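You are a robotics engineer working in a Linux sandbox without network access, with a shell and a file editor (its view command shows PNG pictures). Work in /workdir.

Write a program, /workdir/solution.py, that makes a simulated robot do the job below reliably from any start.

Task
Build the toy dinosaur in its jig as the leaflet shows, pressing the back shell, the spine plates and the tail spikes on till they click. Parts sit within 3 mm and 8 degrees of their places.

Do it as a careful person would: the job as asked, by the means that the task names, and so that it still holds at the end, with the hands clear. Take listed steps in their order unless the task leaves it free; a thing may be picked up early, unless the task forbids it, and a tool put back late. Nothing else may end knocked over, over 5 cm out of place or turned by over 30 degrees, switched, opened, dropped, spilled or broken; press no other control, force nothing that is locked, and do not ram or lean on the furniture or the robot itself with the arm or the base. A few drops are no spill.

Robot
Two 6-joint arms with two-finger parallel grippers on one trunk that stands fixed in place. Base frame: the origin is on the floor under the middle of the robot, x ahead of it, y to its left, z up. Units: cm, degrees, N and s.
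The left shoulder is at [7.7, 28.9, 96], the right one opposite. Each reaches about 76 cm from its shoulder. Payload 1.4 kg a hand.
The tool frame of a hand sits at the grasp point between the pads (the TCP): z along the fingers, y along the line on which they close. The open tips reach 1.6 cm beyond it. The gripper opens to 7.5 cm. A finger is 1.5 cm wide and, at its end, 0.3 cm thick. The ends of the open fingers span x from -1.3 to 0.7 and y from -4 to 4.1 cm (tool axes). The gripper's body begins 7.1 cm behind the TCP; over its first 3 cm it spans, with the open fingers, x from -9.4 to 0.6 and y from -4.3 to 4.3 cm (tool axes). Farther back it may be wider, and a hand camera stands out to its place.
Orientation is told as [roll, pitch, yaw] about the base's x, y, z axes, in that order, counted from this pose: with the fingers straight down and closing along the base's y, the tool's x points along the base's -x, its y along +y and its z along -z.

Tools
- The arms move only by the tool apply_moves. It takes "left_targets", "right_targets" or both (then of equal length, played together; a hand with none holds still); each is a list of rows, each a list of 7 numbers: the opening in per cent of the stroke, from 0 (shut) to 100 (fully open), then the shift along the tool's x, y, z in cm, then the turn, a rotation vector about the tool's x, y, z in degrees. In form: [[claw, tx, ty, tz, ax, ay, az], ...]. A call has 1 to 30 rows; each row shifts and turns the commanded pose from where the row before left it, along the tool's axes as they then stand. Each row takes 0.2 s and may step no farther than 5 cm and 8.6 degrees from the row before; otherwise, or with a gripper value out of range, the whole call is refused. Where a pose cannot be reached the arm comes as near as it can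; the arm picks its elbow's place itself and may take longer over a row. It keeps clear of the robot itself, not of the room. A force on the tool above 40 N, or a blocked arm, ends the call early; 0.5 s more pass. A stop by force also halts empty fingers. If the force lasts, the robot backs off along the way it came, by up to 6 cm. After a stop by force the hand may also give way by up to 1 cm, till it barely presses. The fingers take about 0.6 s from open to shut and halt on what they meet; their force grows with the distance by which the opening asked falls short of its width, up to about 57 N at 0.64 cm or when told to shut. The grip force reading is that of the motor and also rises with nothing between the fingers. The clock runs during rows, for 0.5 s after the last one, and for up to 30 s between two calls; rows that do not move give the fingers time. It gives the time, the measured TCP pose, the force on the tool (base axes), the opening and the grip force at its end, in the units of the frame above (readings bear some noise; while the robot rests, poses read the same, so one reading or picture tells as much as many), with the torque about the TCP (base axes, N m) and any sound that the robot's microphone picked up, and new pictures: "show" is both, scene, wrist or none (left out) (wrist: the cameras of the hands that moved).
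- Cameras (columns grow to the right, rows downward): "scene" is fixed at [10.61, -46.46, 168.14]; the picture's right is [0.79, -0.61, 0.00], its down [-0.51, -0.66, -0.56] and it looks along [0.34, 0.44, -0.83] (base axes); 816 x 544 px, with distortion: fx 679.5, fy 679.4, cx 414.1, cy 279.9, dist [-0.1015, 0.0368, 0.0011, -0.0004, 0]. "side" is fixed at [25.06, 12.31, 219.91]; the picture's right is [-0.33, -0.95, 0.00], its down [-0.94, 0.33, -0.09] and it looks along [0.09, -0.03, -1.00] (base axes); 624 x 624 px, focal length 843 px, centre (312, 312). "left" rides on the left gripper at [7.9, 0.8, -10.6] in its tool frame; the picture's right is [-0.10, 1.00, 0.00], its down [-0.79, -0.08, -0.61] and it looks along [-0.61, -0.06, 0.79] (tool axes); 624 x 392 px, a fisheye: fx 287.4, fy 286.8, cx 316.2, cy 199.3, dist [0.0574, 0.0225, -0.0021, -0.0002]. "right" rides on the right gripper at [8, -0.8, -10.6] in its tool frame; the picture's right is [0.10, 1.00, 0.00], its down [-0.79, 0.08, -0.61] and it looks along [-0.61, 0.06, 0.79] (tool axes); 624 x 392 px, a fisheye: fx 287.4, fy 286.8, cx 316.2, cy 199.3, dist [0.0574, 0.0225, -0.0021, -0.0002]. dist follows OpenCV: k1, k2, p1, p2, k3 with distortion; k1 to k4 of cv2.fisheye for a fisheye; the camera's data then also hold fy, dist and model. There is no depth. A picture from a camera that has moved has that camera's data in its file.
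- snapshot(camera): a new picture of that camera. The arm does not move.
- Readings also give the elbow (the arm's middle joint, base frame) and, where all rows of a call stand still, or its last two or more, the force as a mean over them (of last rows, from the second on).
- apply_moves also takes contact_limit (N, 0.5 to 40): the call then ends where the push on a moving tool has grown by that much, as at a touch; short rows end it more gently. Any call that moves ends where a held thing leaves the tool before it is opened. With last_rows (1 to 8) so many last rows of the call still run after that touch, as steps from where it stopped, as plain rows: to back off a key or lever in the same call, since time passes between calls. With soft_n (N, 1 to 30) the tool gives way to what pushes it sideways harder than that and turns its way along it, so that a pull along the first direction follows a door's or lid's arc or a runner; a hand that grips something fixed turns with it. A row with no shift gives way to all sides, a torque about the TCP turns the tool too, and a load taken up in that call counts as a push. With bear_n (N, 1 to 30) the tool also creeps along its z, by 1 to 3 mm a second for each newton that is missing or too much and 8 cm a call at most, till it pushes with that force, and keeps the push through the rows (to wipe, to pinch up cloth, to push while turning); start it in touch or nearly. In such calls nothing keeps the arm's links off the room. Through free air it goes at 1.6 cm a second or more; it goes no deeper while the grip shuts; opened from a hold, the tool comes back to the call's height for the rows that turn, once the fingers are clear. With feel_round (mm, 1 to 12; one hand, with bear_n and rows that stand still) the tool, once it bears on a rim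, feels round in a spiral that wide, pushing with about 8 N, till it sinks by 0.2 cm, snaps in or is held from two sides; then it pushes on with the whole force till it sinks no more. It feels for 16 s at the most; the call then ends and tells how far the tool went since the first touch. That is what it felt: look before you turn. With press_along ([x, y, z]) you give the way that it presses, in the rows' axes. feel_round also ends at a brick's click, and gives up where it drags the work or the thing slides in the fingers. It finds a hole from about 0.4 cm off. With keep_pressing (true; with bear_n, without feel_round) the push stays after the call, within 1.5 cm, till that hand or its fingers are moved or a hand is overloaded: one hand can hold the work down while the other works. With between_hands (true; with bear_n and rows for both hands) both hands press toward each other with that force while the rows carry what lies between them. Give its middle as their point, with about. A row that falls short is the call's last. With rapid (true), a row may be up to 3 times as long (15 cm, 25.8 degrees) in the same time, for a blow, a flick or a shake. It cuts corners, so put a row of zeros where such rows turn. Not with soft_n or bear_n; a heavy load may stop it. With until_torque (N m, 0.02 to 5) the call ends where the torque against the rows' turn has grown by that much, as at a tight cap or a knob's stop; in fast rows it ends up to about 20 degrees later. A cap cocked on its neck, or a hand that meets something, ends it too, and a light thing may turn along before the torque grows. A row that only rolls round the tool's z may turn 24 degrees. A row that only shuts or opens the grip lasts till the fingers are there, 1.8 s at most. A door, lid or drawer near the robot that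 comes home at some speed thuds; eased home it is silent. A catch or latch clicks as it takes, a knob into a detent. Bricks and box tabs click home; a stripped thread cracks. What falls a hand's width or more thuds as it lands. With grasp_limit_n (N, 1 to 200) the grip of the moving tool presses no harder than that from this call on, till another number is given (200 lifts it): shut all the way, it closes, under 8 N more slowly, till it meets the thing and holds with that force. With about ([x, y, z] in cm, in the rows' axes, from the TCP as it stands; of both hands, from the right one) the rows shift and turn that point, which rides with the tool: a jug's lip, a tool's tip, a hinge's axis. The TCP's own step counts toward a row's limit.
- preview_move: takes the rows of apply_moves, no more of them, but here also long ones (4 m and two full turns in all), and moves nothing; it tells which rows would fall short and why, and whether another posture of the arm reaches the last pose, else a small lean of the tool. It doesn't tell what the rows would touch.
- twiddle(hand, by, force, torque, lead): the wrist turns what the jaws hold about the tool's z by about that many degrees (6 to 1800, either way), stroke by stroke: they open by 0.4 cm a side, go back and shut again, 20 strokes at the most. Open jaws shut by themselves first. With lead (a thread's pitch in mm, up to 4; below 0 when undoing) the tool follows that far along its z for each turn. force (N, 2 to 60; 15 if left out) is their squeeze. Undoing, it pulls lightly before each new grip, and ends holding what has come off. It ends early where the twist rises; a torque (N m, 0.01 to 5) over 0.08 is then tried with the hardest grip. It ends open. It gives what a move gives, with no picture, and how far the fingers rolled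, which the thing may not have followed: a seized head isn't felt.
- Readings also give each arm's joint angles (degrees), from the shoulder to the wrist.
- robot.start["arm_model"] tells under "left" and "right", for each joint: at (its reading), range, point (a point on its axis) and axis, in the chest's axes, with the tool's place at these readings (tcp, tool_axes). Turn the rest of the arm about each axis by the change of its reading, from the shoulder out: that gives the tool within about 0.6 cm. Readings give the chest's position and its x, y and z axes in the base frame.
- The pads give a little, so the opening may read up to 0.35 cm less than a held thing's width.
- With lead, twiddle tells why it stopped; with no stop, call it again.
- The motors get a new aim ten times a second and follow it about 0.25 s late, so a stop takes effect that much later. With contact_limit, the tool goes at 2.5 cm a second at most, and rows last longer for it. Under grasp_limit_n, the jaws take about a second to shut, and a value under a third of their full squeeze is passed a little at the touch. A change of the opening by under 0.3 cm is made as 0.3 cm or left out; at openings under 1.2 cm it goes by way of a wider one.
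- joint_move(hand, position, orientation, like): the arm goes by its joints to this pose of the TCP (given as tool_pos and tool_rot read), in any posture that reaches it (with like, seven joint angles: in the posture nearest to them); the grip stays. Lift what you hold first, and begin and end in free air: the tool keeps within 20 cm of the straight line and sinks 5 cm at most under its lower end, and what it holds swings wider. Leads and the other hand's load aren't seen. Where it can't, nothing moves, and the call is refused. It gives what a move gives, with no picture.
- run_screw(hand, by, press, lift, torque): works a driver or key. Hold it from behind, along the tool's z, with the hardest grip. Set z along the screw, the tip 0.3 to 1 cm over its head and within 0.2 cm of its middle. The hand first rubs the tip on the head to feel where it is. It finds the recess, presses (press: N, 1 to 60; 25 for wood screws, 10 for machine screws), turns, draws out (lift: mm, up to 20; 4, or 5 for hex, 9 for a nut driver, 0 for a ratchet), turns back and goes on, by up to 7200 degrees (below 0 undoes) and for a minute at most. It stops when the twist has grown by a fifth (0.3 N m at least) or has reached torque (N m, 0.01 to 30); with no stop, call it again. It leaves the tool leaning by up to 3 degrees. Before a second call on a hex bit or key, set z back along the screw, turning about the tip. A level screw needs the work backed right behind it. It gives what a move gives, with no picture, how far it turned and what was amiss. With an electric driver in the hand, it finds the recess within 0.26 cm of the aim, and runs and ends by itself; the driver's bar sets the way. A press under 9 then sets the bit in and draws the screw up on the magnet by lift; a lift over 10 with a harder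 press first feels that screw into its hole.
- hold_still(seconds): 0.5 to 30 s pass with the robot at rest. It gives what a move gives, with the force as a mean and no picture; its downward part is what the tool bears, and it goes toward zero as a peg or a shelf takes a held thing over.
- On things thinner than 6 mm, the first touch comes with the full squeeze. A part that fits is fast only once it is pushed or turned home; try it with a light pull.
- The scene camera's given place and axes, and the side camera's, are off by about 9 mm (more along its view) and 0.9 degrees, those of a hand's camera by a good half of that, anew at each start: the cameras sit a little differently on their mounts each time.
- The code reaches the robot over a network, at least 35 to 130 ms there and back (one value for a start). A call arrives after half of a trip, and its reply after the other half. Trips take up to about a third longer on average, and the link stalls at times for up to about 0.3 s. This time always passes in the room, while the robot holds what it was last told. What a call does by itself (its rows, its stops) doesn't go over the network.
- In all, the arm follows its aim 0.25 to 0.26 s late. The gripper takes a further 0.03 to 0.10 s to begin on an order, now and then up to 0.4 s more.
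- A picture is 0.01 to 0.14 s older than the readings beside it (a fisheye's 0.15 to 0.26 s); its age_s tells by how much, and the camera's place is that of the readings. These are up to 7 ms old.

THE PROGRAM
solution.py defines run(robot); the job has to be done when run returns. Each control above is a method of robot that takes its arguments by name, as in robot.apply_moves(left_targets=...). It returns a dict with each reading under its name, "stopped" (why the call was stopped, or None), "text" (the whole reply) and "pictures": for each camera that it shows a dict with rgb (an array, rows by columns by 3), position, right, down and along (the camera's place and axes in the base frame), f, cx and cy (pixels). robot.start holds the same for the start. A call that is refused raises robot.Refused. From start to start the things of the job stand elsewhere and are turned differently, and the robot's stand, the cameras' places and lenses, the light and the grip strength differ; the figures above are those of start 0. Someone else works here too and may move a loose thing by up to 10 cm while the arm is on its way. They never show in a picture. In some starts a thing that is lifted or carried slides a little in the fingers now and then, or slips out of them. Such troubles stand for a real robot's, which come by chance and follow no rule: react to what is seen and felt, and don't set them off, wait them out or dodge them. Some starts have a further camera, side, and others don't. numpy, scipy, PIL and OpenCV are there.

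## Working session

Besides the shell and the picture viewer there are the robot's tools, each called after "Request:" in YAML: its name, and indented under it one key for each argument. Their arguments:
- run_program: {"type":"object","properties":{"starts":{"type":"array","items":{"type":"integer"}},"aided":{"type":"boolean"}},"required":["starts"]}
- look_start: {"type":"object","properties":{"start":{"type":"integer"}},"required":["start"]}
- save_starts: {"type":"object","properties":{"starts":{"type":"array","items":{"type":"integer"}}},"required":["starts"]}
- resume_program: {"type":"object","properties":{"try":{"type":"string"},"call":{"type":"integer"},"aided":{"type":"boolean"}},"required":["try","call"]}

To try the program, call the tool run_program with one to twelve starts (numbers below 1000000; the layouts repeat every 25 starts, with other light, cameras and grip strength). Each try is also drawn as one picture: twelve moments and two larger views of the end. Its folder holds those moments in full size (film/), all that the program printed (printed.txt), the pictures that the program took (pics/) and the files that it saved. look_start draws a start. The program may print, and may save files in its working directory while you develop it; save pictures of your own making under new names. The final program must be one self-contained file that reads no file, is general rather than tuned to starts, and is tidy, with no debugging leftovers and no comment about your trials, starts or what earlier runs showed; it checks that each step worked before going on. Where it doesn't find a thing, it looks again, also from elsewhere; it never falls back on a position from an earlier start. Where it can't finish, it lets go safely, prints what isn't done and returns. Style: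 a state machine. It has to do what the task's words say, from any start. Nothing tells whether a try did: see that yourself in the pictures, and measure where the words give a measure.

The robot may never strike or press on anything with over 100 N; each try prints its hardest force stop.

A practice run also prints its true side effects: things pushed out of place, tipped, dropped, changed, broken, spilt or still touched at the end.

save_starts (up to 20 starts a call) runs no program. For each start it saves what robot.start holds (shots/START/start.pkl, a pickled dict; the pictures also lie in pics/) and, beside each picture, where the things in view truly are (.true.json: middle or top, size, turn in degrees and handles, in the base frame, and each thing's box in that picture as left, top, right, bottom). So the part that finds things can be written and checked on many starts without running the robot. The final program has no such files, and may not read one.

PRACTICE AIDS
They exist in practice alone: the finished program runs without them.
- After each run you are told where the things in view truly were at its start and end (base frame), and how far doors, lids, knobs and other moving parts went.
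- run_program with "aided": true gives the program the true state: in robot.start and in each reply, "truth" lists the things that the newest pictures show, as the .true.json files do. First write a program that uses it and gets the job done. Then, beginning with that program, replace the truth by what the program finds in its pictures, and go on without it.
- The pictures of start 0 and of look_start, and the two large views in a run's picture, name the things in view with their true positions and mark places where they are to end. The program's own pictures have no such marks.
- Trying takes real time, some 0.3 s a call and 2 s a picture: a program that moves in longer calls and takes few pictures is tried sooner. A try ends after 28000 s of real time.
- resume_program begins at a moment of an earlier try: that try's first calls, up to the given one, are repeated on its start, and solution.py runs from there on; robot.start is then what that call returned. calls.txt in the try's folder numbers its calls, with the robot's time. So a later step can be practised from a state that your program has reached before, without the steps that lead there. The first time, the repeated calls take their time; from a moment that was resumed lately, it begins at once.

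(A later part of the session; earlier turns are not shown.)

```bash
cd /workdir && cat src/i_planning.py src/k_builder.py ex/zlog.py
```

```text
# ---------------------------------------------------------------- grasps and plans

# Per kind of part, the ways to pinch it: (centre, closing axis, width, spots of the pad, penalty).
# A spot of the pad is given by its x and its distance from the fingertip.
DEEP, SHALLOW = [(-0.1, 0.65)], [(0, 0.35)]
CORNERS = [(0.22, 0.16), (-0.22, 0.16)]
PINCHES = {
    "belly": [((x, 0, -0.6), Y, 5.4, DEEP, 0.15 * abs(x)) for x in (0, -1.5, 1.5)],
    "back": [((x, 0, 0.7), Y, 5.35, [(-0.1, 0.45)], 0.2 * abs(x)) for x in (0, -1, 1, -2.5, 2.5)],
    "leg": [((0.885, 0, 4.2), Y, 2.58, DEEP, 0), ((0.51, 0, 4.4), X, 2.52, SHALLOW, 0.5),
            *(((0.84, 0, 3.0), rotation(Z * angle) @ X, width, DEEP, 2.0)
              for angle, width in ((0, 1.7), (30, 2.0), (-30, 2.0), (90, 2.3)))],
    "head": [((2.9, 0, 1.3), Y, 1.95, DEEP, 0), ((1.2, 0, 1.3), Y, 2.2, DEEP, 0.4), ((4.9, 0, 1.12), Y, 2.14, SHALLOW, 0.8),
             ((4.6, 0, 1.12), Z, 2.2, DEEP, 2.0)],
    "tail": [((3.0, 0, 1.1), Y, 2.1, DEEP, 0), ((5.2, 0, 0.9), Y, 1.85, DEEP, 0.4), ((8.4, 0, 0.95), Y, 3.19, SHALLOW, 0.8),
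             ((8.4, 0, 0.72), Z, 1.45, DEEP, 2.0)],
    "spike": [((0, 0, 0.68), Y, 1.2, SHALLOW, 0)],
    **{kind: [((0, 0, 1.05), Y, 0.5, DEEP, 0), ((0, 0, 0.466 * high[2]), X, 2 * high[0], SHALLOW + CORNERS, 1.5)]
       for kind in PLATES for high in [SHAPES[kind].bounds[1]]}}
FINGER_GAP = 0.45
HOVER = 2.5
REGRASP_COST = 4.0
Move = collections.namedtuple("Move", "cost part arm grasp site pose")


class Grasp:
    """The tool's pose in a part's frame, and the width of the part there."""

    def __init__(self, frame, width, centre, penalty=0.0):
        self.frame, self.width, self.centre, self.penalty = frame, width, np.asarray(centre, float), penalty
        self.opening = min(max(width + 2 * FINGER_GAP, 1.5), STROKE)


@functools.cache
def grasps_of(kind):
    found, shape = [], SHAPES[kind]
    for centre, axis, width, spots, penalty in PINCHES[kind]:
        approach = -Z if abs(axis[2]) < 0.5 else X
        for (x, bite), way, tilt in itertools.product(spots, (1, -1), np.arange(0, 360, 7.5)):
            y, z = way * axis, rotation(axis * tilt) @ approach
            frame = pose(centre, np.c_[np.cross(y, z), y, z]) @ pose((-x, 0, bite - FINGER_LEVELS[0][0]))
            finger = FINGER_POINTS + Y * width / 2
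            points = carry(frame, np.vstack([finger, finger * [1, -1, 1], PALM_POINTS]))
            if shape.clearance(points, 0).min() > -0.13:
                found.append(Grasp(frame, width, centre, penalty + 2 * max(0.3 - bite, 0)))
    return found


def way_up(tool):
    """The steepest way out that lies in the plane of the pads."""
    return unit(Z - tool[2, 1] * tool[:3, 1])


def sunk_depth(part, frame, tool):
    """How far the fingertips reach below the top of the part."""
    return carry(frame, part.shape.corners)[:, 2].max() - carry(tool, FINGER_POINTS)[:, 2].min()


def hover_height(part, frame, grasp, site):
    """How far above its place the hand stands clear, with or without the part."""
    return max(sunk_depth(part, frame, frame @ grasp.frame), 0 if site is None else ENTRIES[part.name].clear) + HOVER


class Planner:
    """Finds the hand and the grasp that take a part to a site, by way of other places if need be."""

    def __init__(self, scene, arms, part):
        self.scene, self.arms, self.part = scene, arms, part
        self.grasps = list(grasps_of(part.name))

    def costs(self, frame, site=None, among=True):
        """The cost of holding the part at a pose, per arm and grasp; inf where it can't be done."""
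        tools = frame @ np.array([grasp.frame for grasp in self.grasps])
        lean, skew = np.degrees(np.arccos(np.clip(-tools[:, 2, 2], -1, 1))), np.degrees(np.arcsin(np.abs(tools[:, 2, 1]) - 1e-9))
        costs = np.where(among & (lean < 62) & (skew < 25), (lean / 45) ** 2 + (skew / 12) ** 2, np.inf) + np.zeros((2, 1))
        bodies = self.scene.bodies(self.part) + [Body(self.part.shape, frame)]
        for arm, cost in zip(self.arms, costs):
            for height in (0, 1):
                live = np.nonzero(np.isfinite(cost))[0]
                if len(live):
                    frames = [shifted(tools[k], height * way_up(tools[k]) * hover_height(self.part, frame, self.grasps[k], site))
                              for k in live]
                    cost[live] += reach(arm, np.array(frames), self.scene)[1] * (1.5 - height)
            for k in np.nonzero(np.isfinite(cost))[0]:
                cost[k] += self.grasps[k].penalty + self.tightness(arm, tools[k], self.grasps[k], bodies)
        return costs

    def tightness(self, arm, tool, grasp, bodies):
        """The cost of the little room that the hand has at a grasp and on the way out of it."""
        points, needs = hand_points(arm, grasp.opening)
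        lifts = way_up(tool) * np.array([0, 0.6, 1.3, 2.2, 3.4, 5])[:, None, None]
        gap = room(carry(tool, points) + lifts, needs, bodies, 0.35).min()
        if gap > -0.1:
            shut = room(carry(tool, hand_points(arm, grasp.width)[0])[None], needs, bodies[:-1], 0.35)[0]
            gap = min(gap, shut)
        return np.inf if gap < -0.04 else 2 * (1 - gap / 0.35) ** 2

    def poses_in(self, site):
        yaws = range(0, 360, 15) if self.part.name == "spike" else None
        return [site.pose @ twin for twin in (twins(self.part.name) if yaws is None else (turned(Z * yaw) for yaw in yaws))]

    def stops(self, target):
        """(site, poses) of the places where the part may be set down on its way, the nearest first."""
        if self.part.name in PLATES:
            spare = [site for site in self.scene.sites if site.takes(self.part.name) and site.kind != self.part.name]
            return [(site, [frame]) for site in spare for frame in self.poses_in(site)]
        lying = turned(turn_onto(RESTS[self.part.name][0], -Z)) @ pose(-self.part.shape.centre)
        lying = shifted(lying, -Z * carry(lying, self.part.shape.corners)[:, 2].min())
        spots = np.array(list(itertools.product((-12.5, -10, -2, 4, 10.5), range(-44, 36, 4), [0])))
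        spots = spots[np.argsort(np.linalg.norm(spots - (self.part.centre + 2 * target.pose[:3, 3]) / 3, axis=1))]
        found, others = [], [body for body in self.scene.bodies(self.part) if body.name != "mat"]
        for spot in spots:
            frames = np.array([pose(spot, rotation(Z * yaw)) @ lying for yaw in range(0, 360, 30)])
            skins = carry(frames, self.part.shape.skin[::3])
            on_mat = ((skins[..., :2] > np.add(MAT_EDGES[::2], 0.8)) & (skins[..., :2] < np.add(MAT_EDGES[1::2], -0.8))).all((1, 2))
            free = room(skins + Z * 0.01, np.zeros(1), others, 0.8) >= 0.8
            found += [(None, [frame]) for frame in frames[on_mat & free]]
        return found

    def plan(self, target, start):
        """The first move of the cheapest way, or None.

        start holds the cost of taking the part up, per arm and grasp.
        """
        def leg(costs, site, frame, more=0.0):
            arm, grasp = np.unravel_index(np.argmin(start + costs), start.shape)
            return Move((start + costs).min() + more, self.part, self.arms[arm], self.grasps[grasp], site, frame)

        if not np.isfinite(start).any():
            return None
        frames = self.poses_in(target)
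        ends = [self.costs(frame, target) for frame in frames]
        end = np.min(ends, axis=0)
        best = min((leg(costs, target, frame) for costs, frame in zip(ends, frames)), key=lambda way: way[0])
        bound = start.min() + end.min() + REGRASP_COST
        if best[0] > bound + 1:
            among = (start < start.min() + 3) | (end < end.min() + 3)
            stops, tried = self.stops(target), 0
            for site, (frame,) in stops:
                costs = self.costs(frame, site, among)
                best = min(best, leg(costs, site, frame, (costs + end).min() + REGRASP_COST), key=lambda way: way[0])
                tried += np.isfinite(best[0])
                if tried > 40:
                    break
            if not np.isfinite(best[0]) and np.isfinite(bound):
                stops = stops[::1 + len(stops) // 120]
                table = np.array([self.costs(frame, site) for site, (frame,) in stops])
                last = (table + end).min((1, 2))
                for (site, (frame,)), costs in zip(stops, table):
                    more = ((table + costs).min((1, 2)) + last).min() + 2 * REGRASP_COST
                    best = min(best, leg(costs, site, frame, more), key=lambda way: way[0])
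        return best if np.isfinite(best[0]) else None


# ---------------------------------------------------------------- the state machine

ROUND_ABOUT = [0 * X, -8 * X, 8 * Y, 8 * X, -8 * Y]
SURVEY_SPOTS = [(-8, 12), (14, 12), (14, 36), (-8, 36), (-8, -12), (14, -12), (14, -36), (-8, -36)]


class Builder:
    """Each state is a method that does its share and returns the next state."""

    def __init__(self, robot):
        self.robot, self.scene = robot, Scene()
        jig = rough_jig_position([robot.start["pictures"][side] for side in ("left", "right")], self.scene.bench)
        self.arms = [Arm(robot, side, pose(-jig)) for side in ("left", "right")]
        self.arms[0].partner, self.arms[1].partner = self.arms[::-1]
        self.hands = {arm: Hand(arm, self.scene) for arm in self.arms}
        self.views, self.move, self.target = [], None, None
        self.mishaps = 0

    def run(self, state):
        while state is not None:
            checkpoint(self, state)  # dev
            try:
                state = state()
            except (Mishap, self.robot.Refused) as mishap:
                note('MISHAP', mishap)  # dev
                self.mishaps += 1
                state = self.recover if self.mishaps < 6 else None

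    def park(self, arm):
        posture = parking(arm, self.scene)
        if np.abs(arm.angles - posture).max() > 5:
            self.hands[arm].travel(posture)

    def look_at(self, point, distance):
        """A picture of a point, by the hand that gets the better one; or None."""
        options = [(cost + length(point - carry(arm.calibration.base, arm.chain.points[0])) / 10, k, angles)
                   for k, arm in enumerate(self.arms) for cost, angles in viewpoints(arm, point, distance, self.scene)[:1]]
        if not options:
            return None
        _, k, angles = min(options)
        arm = self.arms[k]
        self.park(arm.partner)
        arm.grip(STROKE)
        self.hands[arm].travel(angles)
        return self.scene.look(arm)

    def prepare(self):
        for arm in self.arms:
            arm.balance = neutral_balance(self.robot.start["pictures"][arm.side]["rgb"])
            arm.resync()
            arm.calibrate_mount()
            arm.grip(STROKE)
            self.scene.balance_colours(arm, self.scene.look(arm))
            self.views.append(self.scene.look(arm))
        return self.survey

    def survey(self):
        for spot in SURVEY_SPOTS:
            self.views.append(self.look_at(np.r_[spot, 0], 29))
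        self.views = [view for view in self.views if view is not None]
        frame = leaflet_pose(self.views)
        if frame is not None:
            self.scene.leaflet.pose, self.scene.leaflet.shape = frame, make_leaflet((0.6, 0.6, 0))
        Search(self.scene, self.views).run()
        self.views = []
        note('missing', self.scene.missing())  # dev
        return self.choose

    def search(self):
        """Looks for what is missing: round where it was last seen, then everywhere."""
        spots = [spot + offset for spot in self.scene.last_seen for offset in ROUND_ABOUT] + [np.r_[s, 0] for s in SURVEY_SPOTS]
        self.scene.last_seen, views = [], []
        for spot in spots:
            view = self.look_at(spot, 24)
            if view is not None:
                self.scene.review(view)
                views.append(view)
                found = Search(self.scene, views[-4:]).run()
                note('found', [(p.name, p.centre.round(1), round(p.score, 2)) for p in found], 'missing', self.scene.missing())  # dev
            if not self.scene.missing():
                break
        return self.choose

    def choose(self):
        sites = next((todo for step in self.scene.steps if (todo := [site for site in step if not site.done])), None)
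        if sites is None:
            return self.finish
        if self.scene.last_seen:
            return self.search
        for self.target in sites:
            parts = [part for part in self.scene.parts
                     if part.name == self.target.kind and not part.fixed]
            planners = [Planner(self.scene, self.arms, part) for part in parts]
            starts = [(planner, planner.costs(planner.part.pose, planner.part.site)) for planner in planners]
            for planner, start in sorted(starts, key=lambda pair: pair[1].min() - 5 * (pair[0].part is getattr(self.move, "part", None))):
                self.move = planner.plan(self.target, start)
                if self.move is not None:
                    note('PLAN', self.target.name, self.move.arm.side, 'cost %.1f' % self.move.cost, 'from', self.move.part.centre.round(1), 'to', self.move.site and self.move.site.name, self.move.pose[:3, 3].round(1), 'grasp', self.move.grasp.centre, self.move.grasp.frame[:3, :3].T.round(2).tolist()[::2])  # dev
                    return self.fetch
        return self.finish

    def fetch(self):
        move = self.move
        self.park(move.arm.partner)
        self.hands[move.arm].take(move.part, move.grasp)
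        return self.deliver

    def deliver(self):
        move, hand = self.move, self.hands[self.move.arm]
        if move.site is None:
            hand.set_down(move.grasp, move.pose)
        else:
            move.arm.grasp, hand.glimpse = (frame @ inverse(move.pose) @ move.site.pose for frame in (move.arm.grasp, hand.glimpse))
            self.move = move._replace(pose=move.site.pose)
            hand.insert(Grasp(inverse(move.arm.grasp), move.grasp.width, move.grasp.centre), move.site)
        return self.choose

    def recover(self):
        """Gets the hands clear after a mishap."""
        for arm, hand in self.hands.items():
            if arm.held is None and arm.opening == 0:
                arm.grip(self.move.grasp.opening)
            if arm.pose[2, 3] < 14:
                hand.rise(4)
                arm.resync()
        return self.deliver if any(arm.held for arm in self.arms) else self.choose

    def finish(self):
        for arm in self.arms:
            self.park(arm)
        todo = [site.name for step in self.scene.steps for site in step if not site.done]
        print("Not done: " + ", ".join(todo) if todo else "The dinosaur is built.")


def run(robot):
    builder = Builder(robot)
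    builder.run(builder.prepare)


# ---- development harness (not part of the final program)
import pickle, time, traceback, os, glob, io
np.set_printoptions(precision=2, suppress=True, linewidth=200)
_run = run
class Recorder:
    def __init__(self, robot):
        self.robot, self.start, self.Refused = robot, robot.start, robot.Refused
        self.file = open('replies.pkl', 'wb'); self.n = 0; self.pics = 0; self.log = open('log.txt', 'w'); self.time = 0
        pickle.dump(robot.start, self.file)
    def __getattr__(self, name):
        def call(**kw):
            try: reply = getattr(self.robot, name)(**kw)
            except self.Refused as e:
                pickle.dump((name, kw, str(e)), self.file); note('REFUSED', name, str(e)[:200]); raise
            self.n += 1; self.pics += len(reply.get('pictures', {})); self.time = reply.get('time')
            slim = dict(reply); slim['pictures'] = {k: {a: (cv2.imencode('.png', b, [cv2.IMWRITE_PNG_COMPRESSION, 1])[1] if a == 'rgb' else b) for a, b in p.items()} for k, p in reply.get('pictures', {}).items()}
            pickle.dump((name, kw, slim), self.file); self.file.flush()
            if reply.get('stopped') or reply.get('heard') or 'out of reach' in reply['text']:
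                note('  !', name, reply.get('stopped'), reply.get('heard'), reply['text'][:reply['text'].find('time:')][:260].replace('\n', ' '))
            return reply
        return call
def note(*words):
    print('%d %.0fs' % (REC.n, REC.time or 0), *words, file=REC.log, flush=True)
def pictures(): return REC.n
def show(t): return '[%s|%s]' % (' '.join('%.1f' % (10 * v) for v in t[:3]), ' '.join('%.1f' % v for v in t[3:]))
class Saver(pickle.Pickler):
    def persistent_id(self, o):
        if o is REC: return ('robot',)
        if isinstance(o, type) and globals().get(o.__name__) is o: return ('class', o.__name__)
        if isinstance(o, Shape):
            for k, v in SHAPES.items():
                if v is o: return ('shape', k)
        if isinstance(o, dict) and 'pictures' in o and 'text' in o: return ('reply', {k: v for k, v in o.items() if k != 'pictures'})
class Loader(pickle.Unpickler):
    def persistent_load(self, p):
        return REC if p[0] == 'robot' else globals()[p[1]] if p[0] == 'class' else SHAPES[p[1]] if p[0] == 'shape' else p[1]
def checkpoint(builder, state):
    note('STATE', state.__name__, 'cpu %.0f' % time.process_time())
    if state.__name__ in ('prepare', 'survey'): return
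    with open('states.pkl', 'ab') as f:
        b = io.BytesIO(); Saver(b).dump(builder); pickle.dump((REC.n, REC.time, state.__name__, b.getvalue()), f)
def saved(path):
    with open(path, 'rb') as f:
        while True:
            try: yield pickle.load(f)
            except EOFError: return
def run(robot):
    global REC
    REC = Recorder(robot); t0 = time.time()
    try:
        if robot.start['time'] > 0:
            REC.time = robot.start['time']
            for path in sorted(glob.glob('/workdir/runs/*/states.pkl'), key=os.path.getmtime)[::-1]:
                hit = [s for s in saved(path) if abs(s[1] - REC.time) < .06]
                if hit:
                    builder = Loader(io.BytesIO(hit[0][3])).load()
                    if any(np.abs(np.array(robot.start[a.side + '_joint angles'])[MOTORS] - a.angles).max() > 1 for a in builder.arms): continue
                    REC.n = hit[0][0]; builder.run(getattr(builder, hit[0][2])); break
            else: print('no checkpoint at', REC.time)
        else: _run(REC)
    except Exception: note(traceback.format_exc()); print(traceback.format_exc()[-600:])
    print('calls %d pics %d sim %.0f cpu %.0f wall %.0f' % (REC.n, REC.pics, REC.time or 0, time.process_time(), time.time() - t0))
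```

```bash
cd /workdir && cat src/b0_paints.py src/b1_models.py
```

```text
# ---------------------------------------------------------------- colours

MAT, BLUE, WHITE, GREEN, TEAL, CREAM, YELLOW, ORANGE, RED, DARK, GLARE = range(11)
# Per paint, the corners of the region of log(red / green), log(blue / green) that it shows in any light.
PAINT_REGIONS = [
    [(0.15, -0.17), (0.21, -0.22), (0.23, -0.3), (0.17, -0.26)], [(-0.18, 0.23), (-0.15, 0.13), (-0.05, 0.08)],
    [(-0.03, 0.03), (0.05, -0.08), (0, -0.05)], [(-0.2, -0.17), (-0.55, -0.42), (-0.75, -0.75), (-0.11, -0.42)],
    [(-0.2, -0.02), (-0.8, -0.11), (-0.8, -0.17), (-0.22, -0.13)], [(-0.01, -0.12), (0.05, -0.5), (0.16, -0.47)],
    [(0.11, -0.5), (0.15, -0.5), (0.19, -1.45), (0.13, -1.45)], [(0.32, -0.26), (0.48, -0.42), (0.6, -1), (0.48, -0.8)],
    [(0.35, -0.02), (1.15, -0.04), (1.15, -0.16)], [(-0.04, 0.06), (0.05, -0.06), (0, 0)]]
MAT_CHROMA = np.array([0.2, -0.24])


def chroma(rgb):
    logs = np.log(np.maximum(rgb, 0) + 10.0)
    return logs[..., ::2] - logs[..., 1:2]


def chroma_cells(values):
    return np.clip(np.asarray(values) * 100 + 150.5, 0, 300).astype(np.int32)


def make_paint_table():
    table = []
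    for corners in PAINT_REGIONS:
        outside = cv2.fillConvexPoly(np.ones((301, 301), np.uint8), cv2.convexHull(chroma_cells(corners)), 0)
        table.append(np.exp(-0.5 * (ndimage.distance_transform_edt(outside.T) / 4.5) ** 2))
    return np.array(table, np.float32)


PAINT_TABLE = make_paint_table()
LIKELIEST_PAINT = np.where(PAINT_TABLE.max(0) > 0.1, PAINT_TABLE.argmax(0), -1).astype(np.int8)


def glare(rgb):
    """How nearly colours are burnt out, as white and cream can be, from 0 to 1."""
    return np.clip((np.minimum(rgb[..., 0], rgb[..., 1]) - 228) / 14, 0, 1) * (rgb[..., 2] > 190)


def paint_match(rgb, paint):
    """How well colours suit a paint, from 0 to 1."""
    cells = chroma_cells(chroma(rgb))
    match = PAINT_TABLE[paint, cells[..., 0], cells[..., 1]]
    match = np.maximum(match, glare(rgb) * ((paint == WHITE) | (paint == CREAM)))
    return np.where(paint == DARK, match * np.clip((135 - rgb.mean(-1)) / 40, 0, 1), match)


# ---------------------------------------------------------------- shapes

def box(x0, x1, y0, y1, z0, z1):
    return np.array(list(itertools.product((x0, x1), (y0, y1), (z0, z1))), float)


def loft(rings, paint):
    return [(np.vstack(pair), paint) for pair in zip(rings, rings[1:])]


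def circle(centre, radius, corners=12):
    """A level circle that runs clockwise, as the rim of a hole does."""
    angle = -np.linspace(0, 2 * np.pi, corners + 1)
    return np.asarray(centre, float) + radius * np.c_[np.cos(angle), np.sin(angle), 0 * angle]


def rectangle(x0, x1, y0, y1, z):
    return np.array([(x0, y0, z), (x1, y0, z), (x1, y1, z), (x0, y1, z), (x0, y0, z)], float)


# Per level z of a finger: its back edge (x) and its inner and outer face (y).
FINGER_LEVELS = [(1.63, -0.42, 0, 0.36), (0.9, -1.05, 0, 0.47), (0.2, -1.62, 0, 0.58), (-0.52, -2.1, 0, 0.69),
                 (-2.33, -3.87, 0.14, 1.43), (-3.25, -4.7, 0.22, 1.8), (-4.15, -5.95, 0.3, 2.17),
                 (-5.9, -9.4, 0.45, 2.7)]
FINGERS = [Shape(loft([box(back, 0.42, side * inner, side * outer, z, z)[::2]
                       for z, back, inner, outer in FINGER_LEVELS], DARK)) for side in (1, -1)]
PALM = Shape([(box(-9.4, 0.6, -4.4, 4.4, -11, -6.9), DARK), (box(-9, 0.8, -6.4, 6.4, -7, -5.6), DARK)])


def gripper(tool, width):
    return [Body(FINGERS[0], tool @ pose(Y * width / 2), "finger"),
            Body(FINGERS[1], tool @ pose(-Y * width / 2), "finger"), Body(PALM, tool, "palm")]


def oval(a, b, power=2.0, corners=16):
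    """A superellipse with these half axes, as rows of two coordinates."""
    angle = np.linspace(0, 2 * np.pi, corners, endpoint=False)
    ring = np.c_[np.cos(angle), np.sin(angle)].round(9)
    return np.sign(ring) * np.abs(ring) ** (2 / power) * [a, b]


def section(x, half_width, bottom, top, power=2.0, corners=16):
    ring = oval(half_width, (top - bottom) / 2, power, corners) + [0, (top + bottom) / 2]
    return np.insert(ring, 0, x, axis=1)


def level(z, half_depth, half_width, power=2.0, corners=16, x=0.0, y=0.0):
    return np.insert(oval(half_depth, half_width, power, corners) + [x, y], 2, z, axis=1)


def stud(height, neck, reach, flange, thickness):
    """A flanged stud that stands out along -x."""
    return [(np.vstack([section(x, radius, height - radius, height + radius) for x in ends]), GREEN)
            for radius, ends in ((neck, (0.05, -reach)), (flange, (-reach, -reach - thickness)))]


def boss(x, z, paint):
    return np.vstack([level(h, 0.93, 0.48, 2.9, 12, x) for h in (z, z - 1.2)]), paint


def slot(x, z):
    return rectangle(x - 0.43, x + 0.43, -0.18, 0.18, z)[::-1], Z


def mirrored(points):
    return [np.asarray(points, float) * [x, y, 1] for x in (1, -1) for y in (1, -1)]


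def flat(points, z=0.0):
    return np.insert(np.asarray(points, float), 2, z, axis=1)


def make_bench():
    """Jig, mat and racks. The origin lies on the mat under the cradle; the head end is +y."""
    jig = [(box(-2.6, 2.6, -6.87, 6.87, 1, 3.8), WHITE), (box(-5.44, 5.44, -19.46, 15.96, 0, 1), BLUE),
           (box(-4.71, -3.3, 10.22, 14.23, 1, 1.01), WHITE), (box(-4.71, -3.3, -18.02, -14.01, 1, 1.01), WHITE)]
    jig_rims = [(rectangle(-2.6, 2.6, -6.87, 6.87, 3.8), Z)]
    for half, y0, y1 in ((1.65, 11.04, 13.51), (2.19, -17.99, -14.33)):
        jig.append((box(-half, half, y0, y1, 1, 4.2), WHITE))
        jig += [(box(side * half, side * (half - 0.35), y0, y1, 4.2, 4.69), WHITE) for side in (1, -1)]
        top = rectangle(0.35 - half, half - 0.35, y0, y1, 4.2)
        jig_rims += [(top[:2], Z), (top[2:4], Z)]
    racks = [(3.5, 11.98, -42.75, -23.77), (-3, 0, -40.75, -24.76)]
    rack_rims = [(rectangle(*rack, 1.2), Z) for rack in racks]
    rack_rims += [(circle((-1.5, -38.76 + 4 * k, 1.2), 0.26), Z) for k in range(4)]
    mat = [(box(*MAT_EDGES, TABLE_Z, 0), MAT), (box(-17.04, -15.61, -45.78, -36.77, 0, 0.01), WHITE)]
    return [Body(Shape(jig, jig_rims), np.eye(4), "jig"), Body(Shape(mat), np.eye(4), "mat"),
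            Body(Shape([(box(*rack, 0, 1.2), WHITE) for rack in racks], rack_rims), np.eye(4), "racks")]


def make_leaflet(leeway=(0, 0, 0)):
    """The leaflet on its stand, swollen by a leeway. The origin is the middle of its lower edge."""
    corners = np.vstack([box(0, 20, -21, 21, 0, 0.5), box(15, 15.5, -21, 21, 26.5, 26.5)])
    return Shape([(np.vstack([corners + shift for shift in mirrored(leeway)]), WHITE)])


def make_belly():
    """The origin is the middle of the top face; x runs along the shell."""
    stations = [(4.37, 2.71, 2.6), (5.22, 2.6, 2.42), (5.98, 2.25, 2.24), (6.54, 1.79, 1.87), (6.8, 1.24, 1.38)]
    notch = 0.88

    def wall(x, width, depth, z):
        return x, width * (1 - (z / depth) ** 3.8) ** (1 / 3.8), -z

    keel = [wall(*s, notch + (s[2] - notch) * share) for s in stations for share in (0, 0.3, 0.6, 0.85, 0.97)]
    edge = [(3.61, 2.71, 2.6)] + stations
    corner = [wall(*s, z) for s in edge for z in (0, notch)] + [*box(3.61, 6.8, 0.51, 0.51, -notch, 0)[::1]]
    pieces = [np.vstack(mirrored(keel)), box(-2.79, 2.79, -2.7, 2.7, -notch, 0), *mirrored(corner)]
    middle = [(2.11, 0), (2.11, 2.34), (2.79, 2.34), (2.79, 2.7), (0, 2.7)]
    end = [(3.61, 2.34), (4.39, 2.34), (4.39, 1.09), (6.44, 1.09), (6.44, 0.51), (6.8, 0.51),
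           *[s[:2] for s in edge[::-1]], (3.61, 2.34)]
    rims = [(line[::way], Z) for face in (middle, end) for line, way in zip(mirrored(flat(face)), (1, -1, -1, 1))]
    rims += [(circle(centre, 0.23), Z) for centre in mirrored((*PEG, 0))]
    return Shape([(piece, CREAM) for piece in pieces], rims)


def make_back():
    """The origin is the middle of the face that meets the belly."""
    plan = np.vstack(mirrored(flat([(0.675, 1), (0.778, 0.957), (0.937, 0.718), (0.985, 0.533), (1, 0.4)])))
    rings = [plan * [a, b, 0] + Z * z for z, a, b in ((0, 6.79, 2.68), (0.78, 6.8, 2.66), (1.56, 6.53, 2.52),
                                                      (2.27, 5.93, 2.0), (3.05, 4.12, 1.3), (3.5, 2.13, 0.43))]
    pegs = [(np.vstack([level(z, 0.2, 0.2, 2, 8, x, y) for z in (0.1, -0.6)]), TEAL)
            for x, y, _ in mirrored((*PEG, 0))]
    return Shape(loft(rings[:4], TEAL) + [(np.vstack(rings[3:]), TEAL)] + pegs
                 + [boss(*s, TEAL) for s in BACK_SLOTS], [slot(*s) for s in BACK_SLOTS])


def make_leg():
    """The origin lies under the flat inner face; x points to the toes."""
    rings = [level(z, a, b, 2.6, 20, a) for z, a, b in (
        (0, 0.96, 1.14), (0.1, 0.98, 1.18), (1.39, 0.77, 0.89), (2.33, 0.8, 0.97), (3.56, 0.885, 1.29),
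        (4.67, 0.885, 1.29), (5.35, 0.705, 0.98), (5.7, 0.39, 0.4))]
    return Shape([(np.vstack(rings[a:b]), GREEN) for a, b in ((0, 3), (2, 4), (3, 6), (5, 8))]
                 + stud(4.35, 0.35, 0.54, 0.62, 0.21))


def make_head():
    """The origin lies under the face that carries the stud; x points to the snout."""
    rings = [section(*s, 2.83, 20) for s in (
        (0, 1.19, 0, 2.58), (2.08, 1.0, 0.32, 2.42), (3.63, 0.865, 0.38, 2.12), (4.89, 1.07, 0, 2.24),
        (6.41, 0.915, 0.05, 1.75), (7.48, 0.63, 0.15, 1.27), (7.81, 0.24, 0.44, 0.97))]
    return Shape([(np.vstack(rings[a:b]), GREEN) for a, b in ((0, 2), (1, 3), (2, 4), (3, 5), (4, 7))]
                 + stud(1.05, 0.45, 0.52, 0.775, 0.2) + [boss(*NECK_SLOT, GREEN)], [slot(*NECK_SLOT)])


def make_tail():
    """The origin lies under the face that carries the stud; x points to the club."""
    rings = [section(*s, 20) for s in (
        (0, 1.185, 0, 2.59, 2.85), (3.23, 1.005, 0.03, 2.14, 2.85), (6.21, 0.825, 0.04, 1.57, 2.85),
        (7.27, 1.595, 0, 1.45, 4.8), (11.22, 1.595, 0, 1.47, 4.8), (12.07, 0.7, 0.37, 1.13, 4.8),
        (12.19, 0.25, 0.51, 0.93, 4.8))]
    return Shape([(np.vstack(rings[a:b]), GREEN) for a, b in ((0, 3), (2, 4), (3, 7))]
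                 + stud(1.05, 0.45, 0.52, 0.775, 0.2) + [boss(*s, GREEN) for s in TAIL_SLOTS],
                 [slot(*s) for s in TAIL_SLOTS] + [(circle(hole, 0.225), Z) for hole in CLUB_HOLES])


def make_plate(half_width, height, paint):
    """The origin is the middle of the shoulder over the tab; x runs along the plate."""
    edge = [(0.7, 0.15, 0), (half_width, 0.15, 0.466 * height), (0.16, 0.15, height)]
    face = [(0.64, 0.25, 0.06), (half_width - 0.08, 0.25, 0.466 * height), (0.11, 0.25, height - 0.08)]
    return Shape([(np.vstack(mirrored(edge + face)), paint), (box(-0.4, 0.4, -0.15, 0.15, -0.7, 0.1), paint)])


def make_spike():
    """The origin is the middle of the shoulder over the pin."""
    body = np.vstack([level(z, r, r) for z, r in ((0, 0.6), (0.9, 0.6), (2.58, 0.15))])
    return Shape([(body, CREAM), (np.vstack([level(z, 0.2, 0.2, 2, 8) for z in (0.1, -0.63)]), CREAM)])


TABLE_Z = -0.8
MAT_EDGES = (-17.46, 15.42, -47.21, 38.73)
TABLE_EDGES = (-21, 45, -66, 54)
WALL = Body(Shape([(box(-70, 70, -80, -66, -5, 80), WHITE)]), np.eye(4), "wall")
TRAY = Body(Shape([(box(5.5, 50, 46.5, 110, 30, 48), DARK)]), np.eye(4), "tray")
PEG = (1.3, 1.6)
BACK_SLOTS = [(4.8, 3.12), (2.4, 3.52), (0, 3.62), (-2.4, 3.52), (-4.8, 3.12)]
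NECK_SLOT = (1.71, 2.68)
TAIL_SLOTS = [(1.61, 2.6), (4.3, 2.14)]
CLUB_HOLES = [(x, y, 1.41) for x in (8.11, 10.51) for y in (0.9, -0.9)]
SHAPES = {"belly": make_belly(), "back": make_back(), "leg": make_leg(), "head": make_head(),
          "tail": make_tail(), "spike": make_spike(), "small plate": make_plate(0.94, 1.89, YELLOW),
          "medium plate": make_plate(1.05, 2.45, ORANGE), "large plate": make_plate(1.1, 2.96, RED)}
COUNTS = {"belly": 1, "back": 1, "leg": 4, "head": 1, "tail": 1, "spike": 4,
          "small plate": 4, "medium plate": 3, "large plate": 1}
PLATES = [kind for kind in SHAPES if "plate" in kind]
# The directions, in a part's own axes, that can point down while it lies loose.
RESTS = {"belly": [-Z, Z], "back": [-Z, (0, 0.74, 0.67), (0, -0.74, 0.67)],
         "leg": [-Z, (1, 0, 0.04), (-0.45, 0.89, -0.03), (-0.45, -0.89, -0.03), (0, 1, -0.03), (0, -1, -0.03),
                 (-0.98, 0, -0.2)],
         "head": [-Z, (0.03, 1, 0), (0.03, -1, 0), (0.19, 0, 0.98)],
         "tail": [-Z, (-0.05, 1, 0), (-0.05, -1, 0), (0.13, 0, 0.99)],
         "spike": [X, (0.966, 0, 0.258)], **{kind: [Y] for kind in PLATES}}


def twins(kind):
    """The turns of a part about its own z that leave it looking the same."""
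    return [turned(Z * angle) for angle in ((0,) if kind in ("leg", "head", "tail") else (0, 180))]


def mismatch(kind, frame, other):
    """By how many cm and degrees two poses of a part differ."""
    turn = min(length(twist_between(frame @ twin, other)[3:]) for twin in twins(kind))
    return (length(twist_between(frame, other, SHAPES[kind].centre)[:3]),
            angle_between(frame[:3, 2], other[:3, 2]) if kind == "spike" else turn)


class Part(Body):
    """A piece of the toy. It lies loose, is held, or sits in a site."""

    def __init__(self, kind, frame):
        super().__init__(SHAPES[kind], frame, kind)
        self.paint = self.shape.paints[0]
        self.site = None
        self.lies_flat = False
        self.quality = 0.0

    @property
    def fixed(self):
        return self.site is not None and self.site.done

    def move_to(self, frame, site=None):
        if self.site is not None:
            self.site.part, self.site.done = None, False
        self.pose, self.site, self.lies_flat = frame, site, False
        if site is not None:
            site.part = self
```

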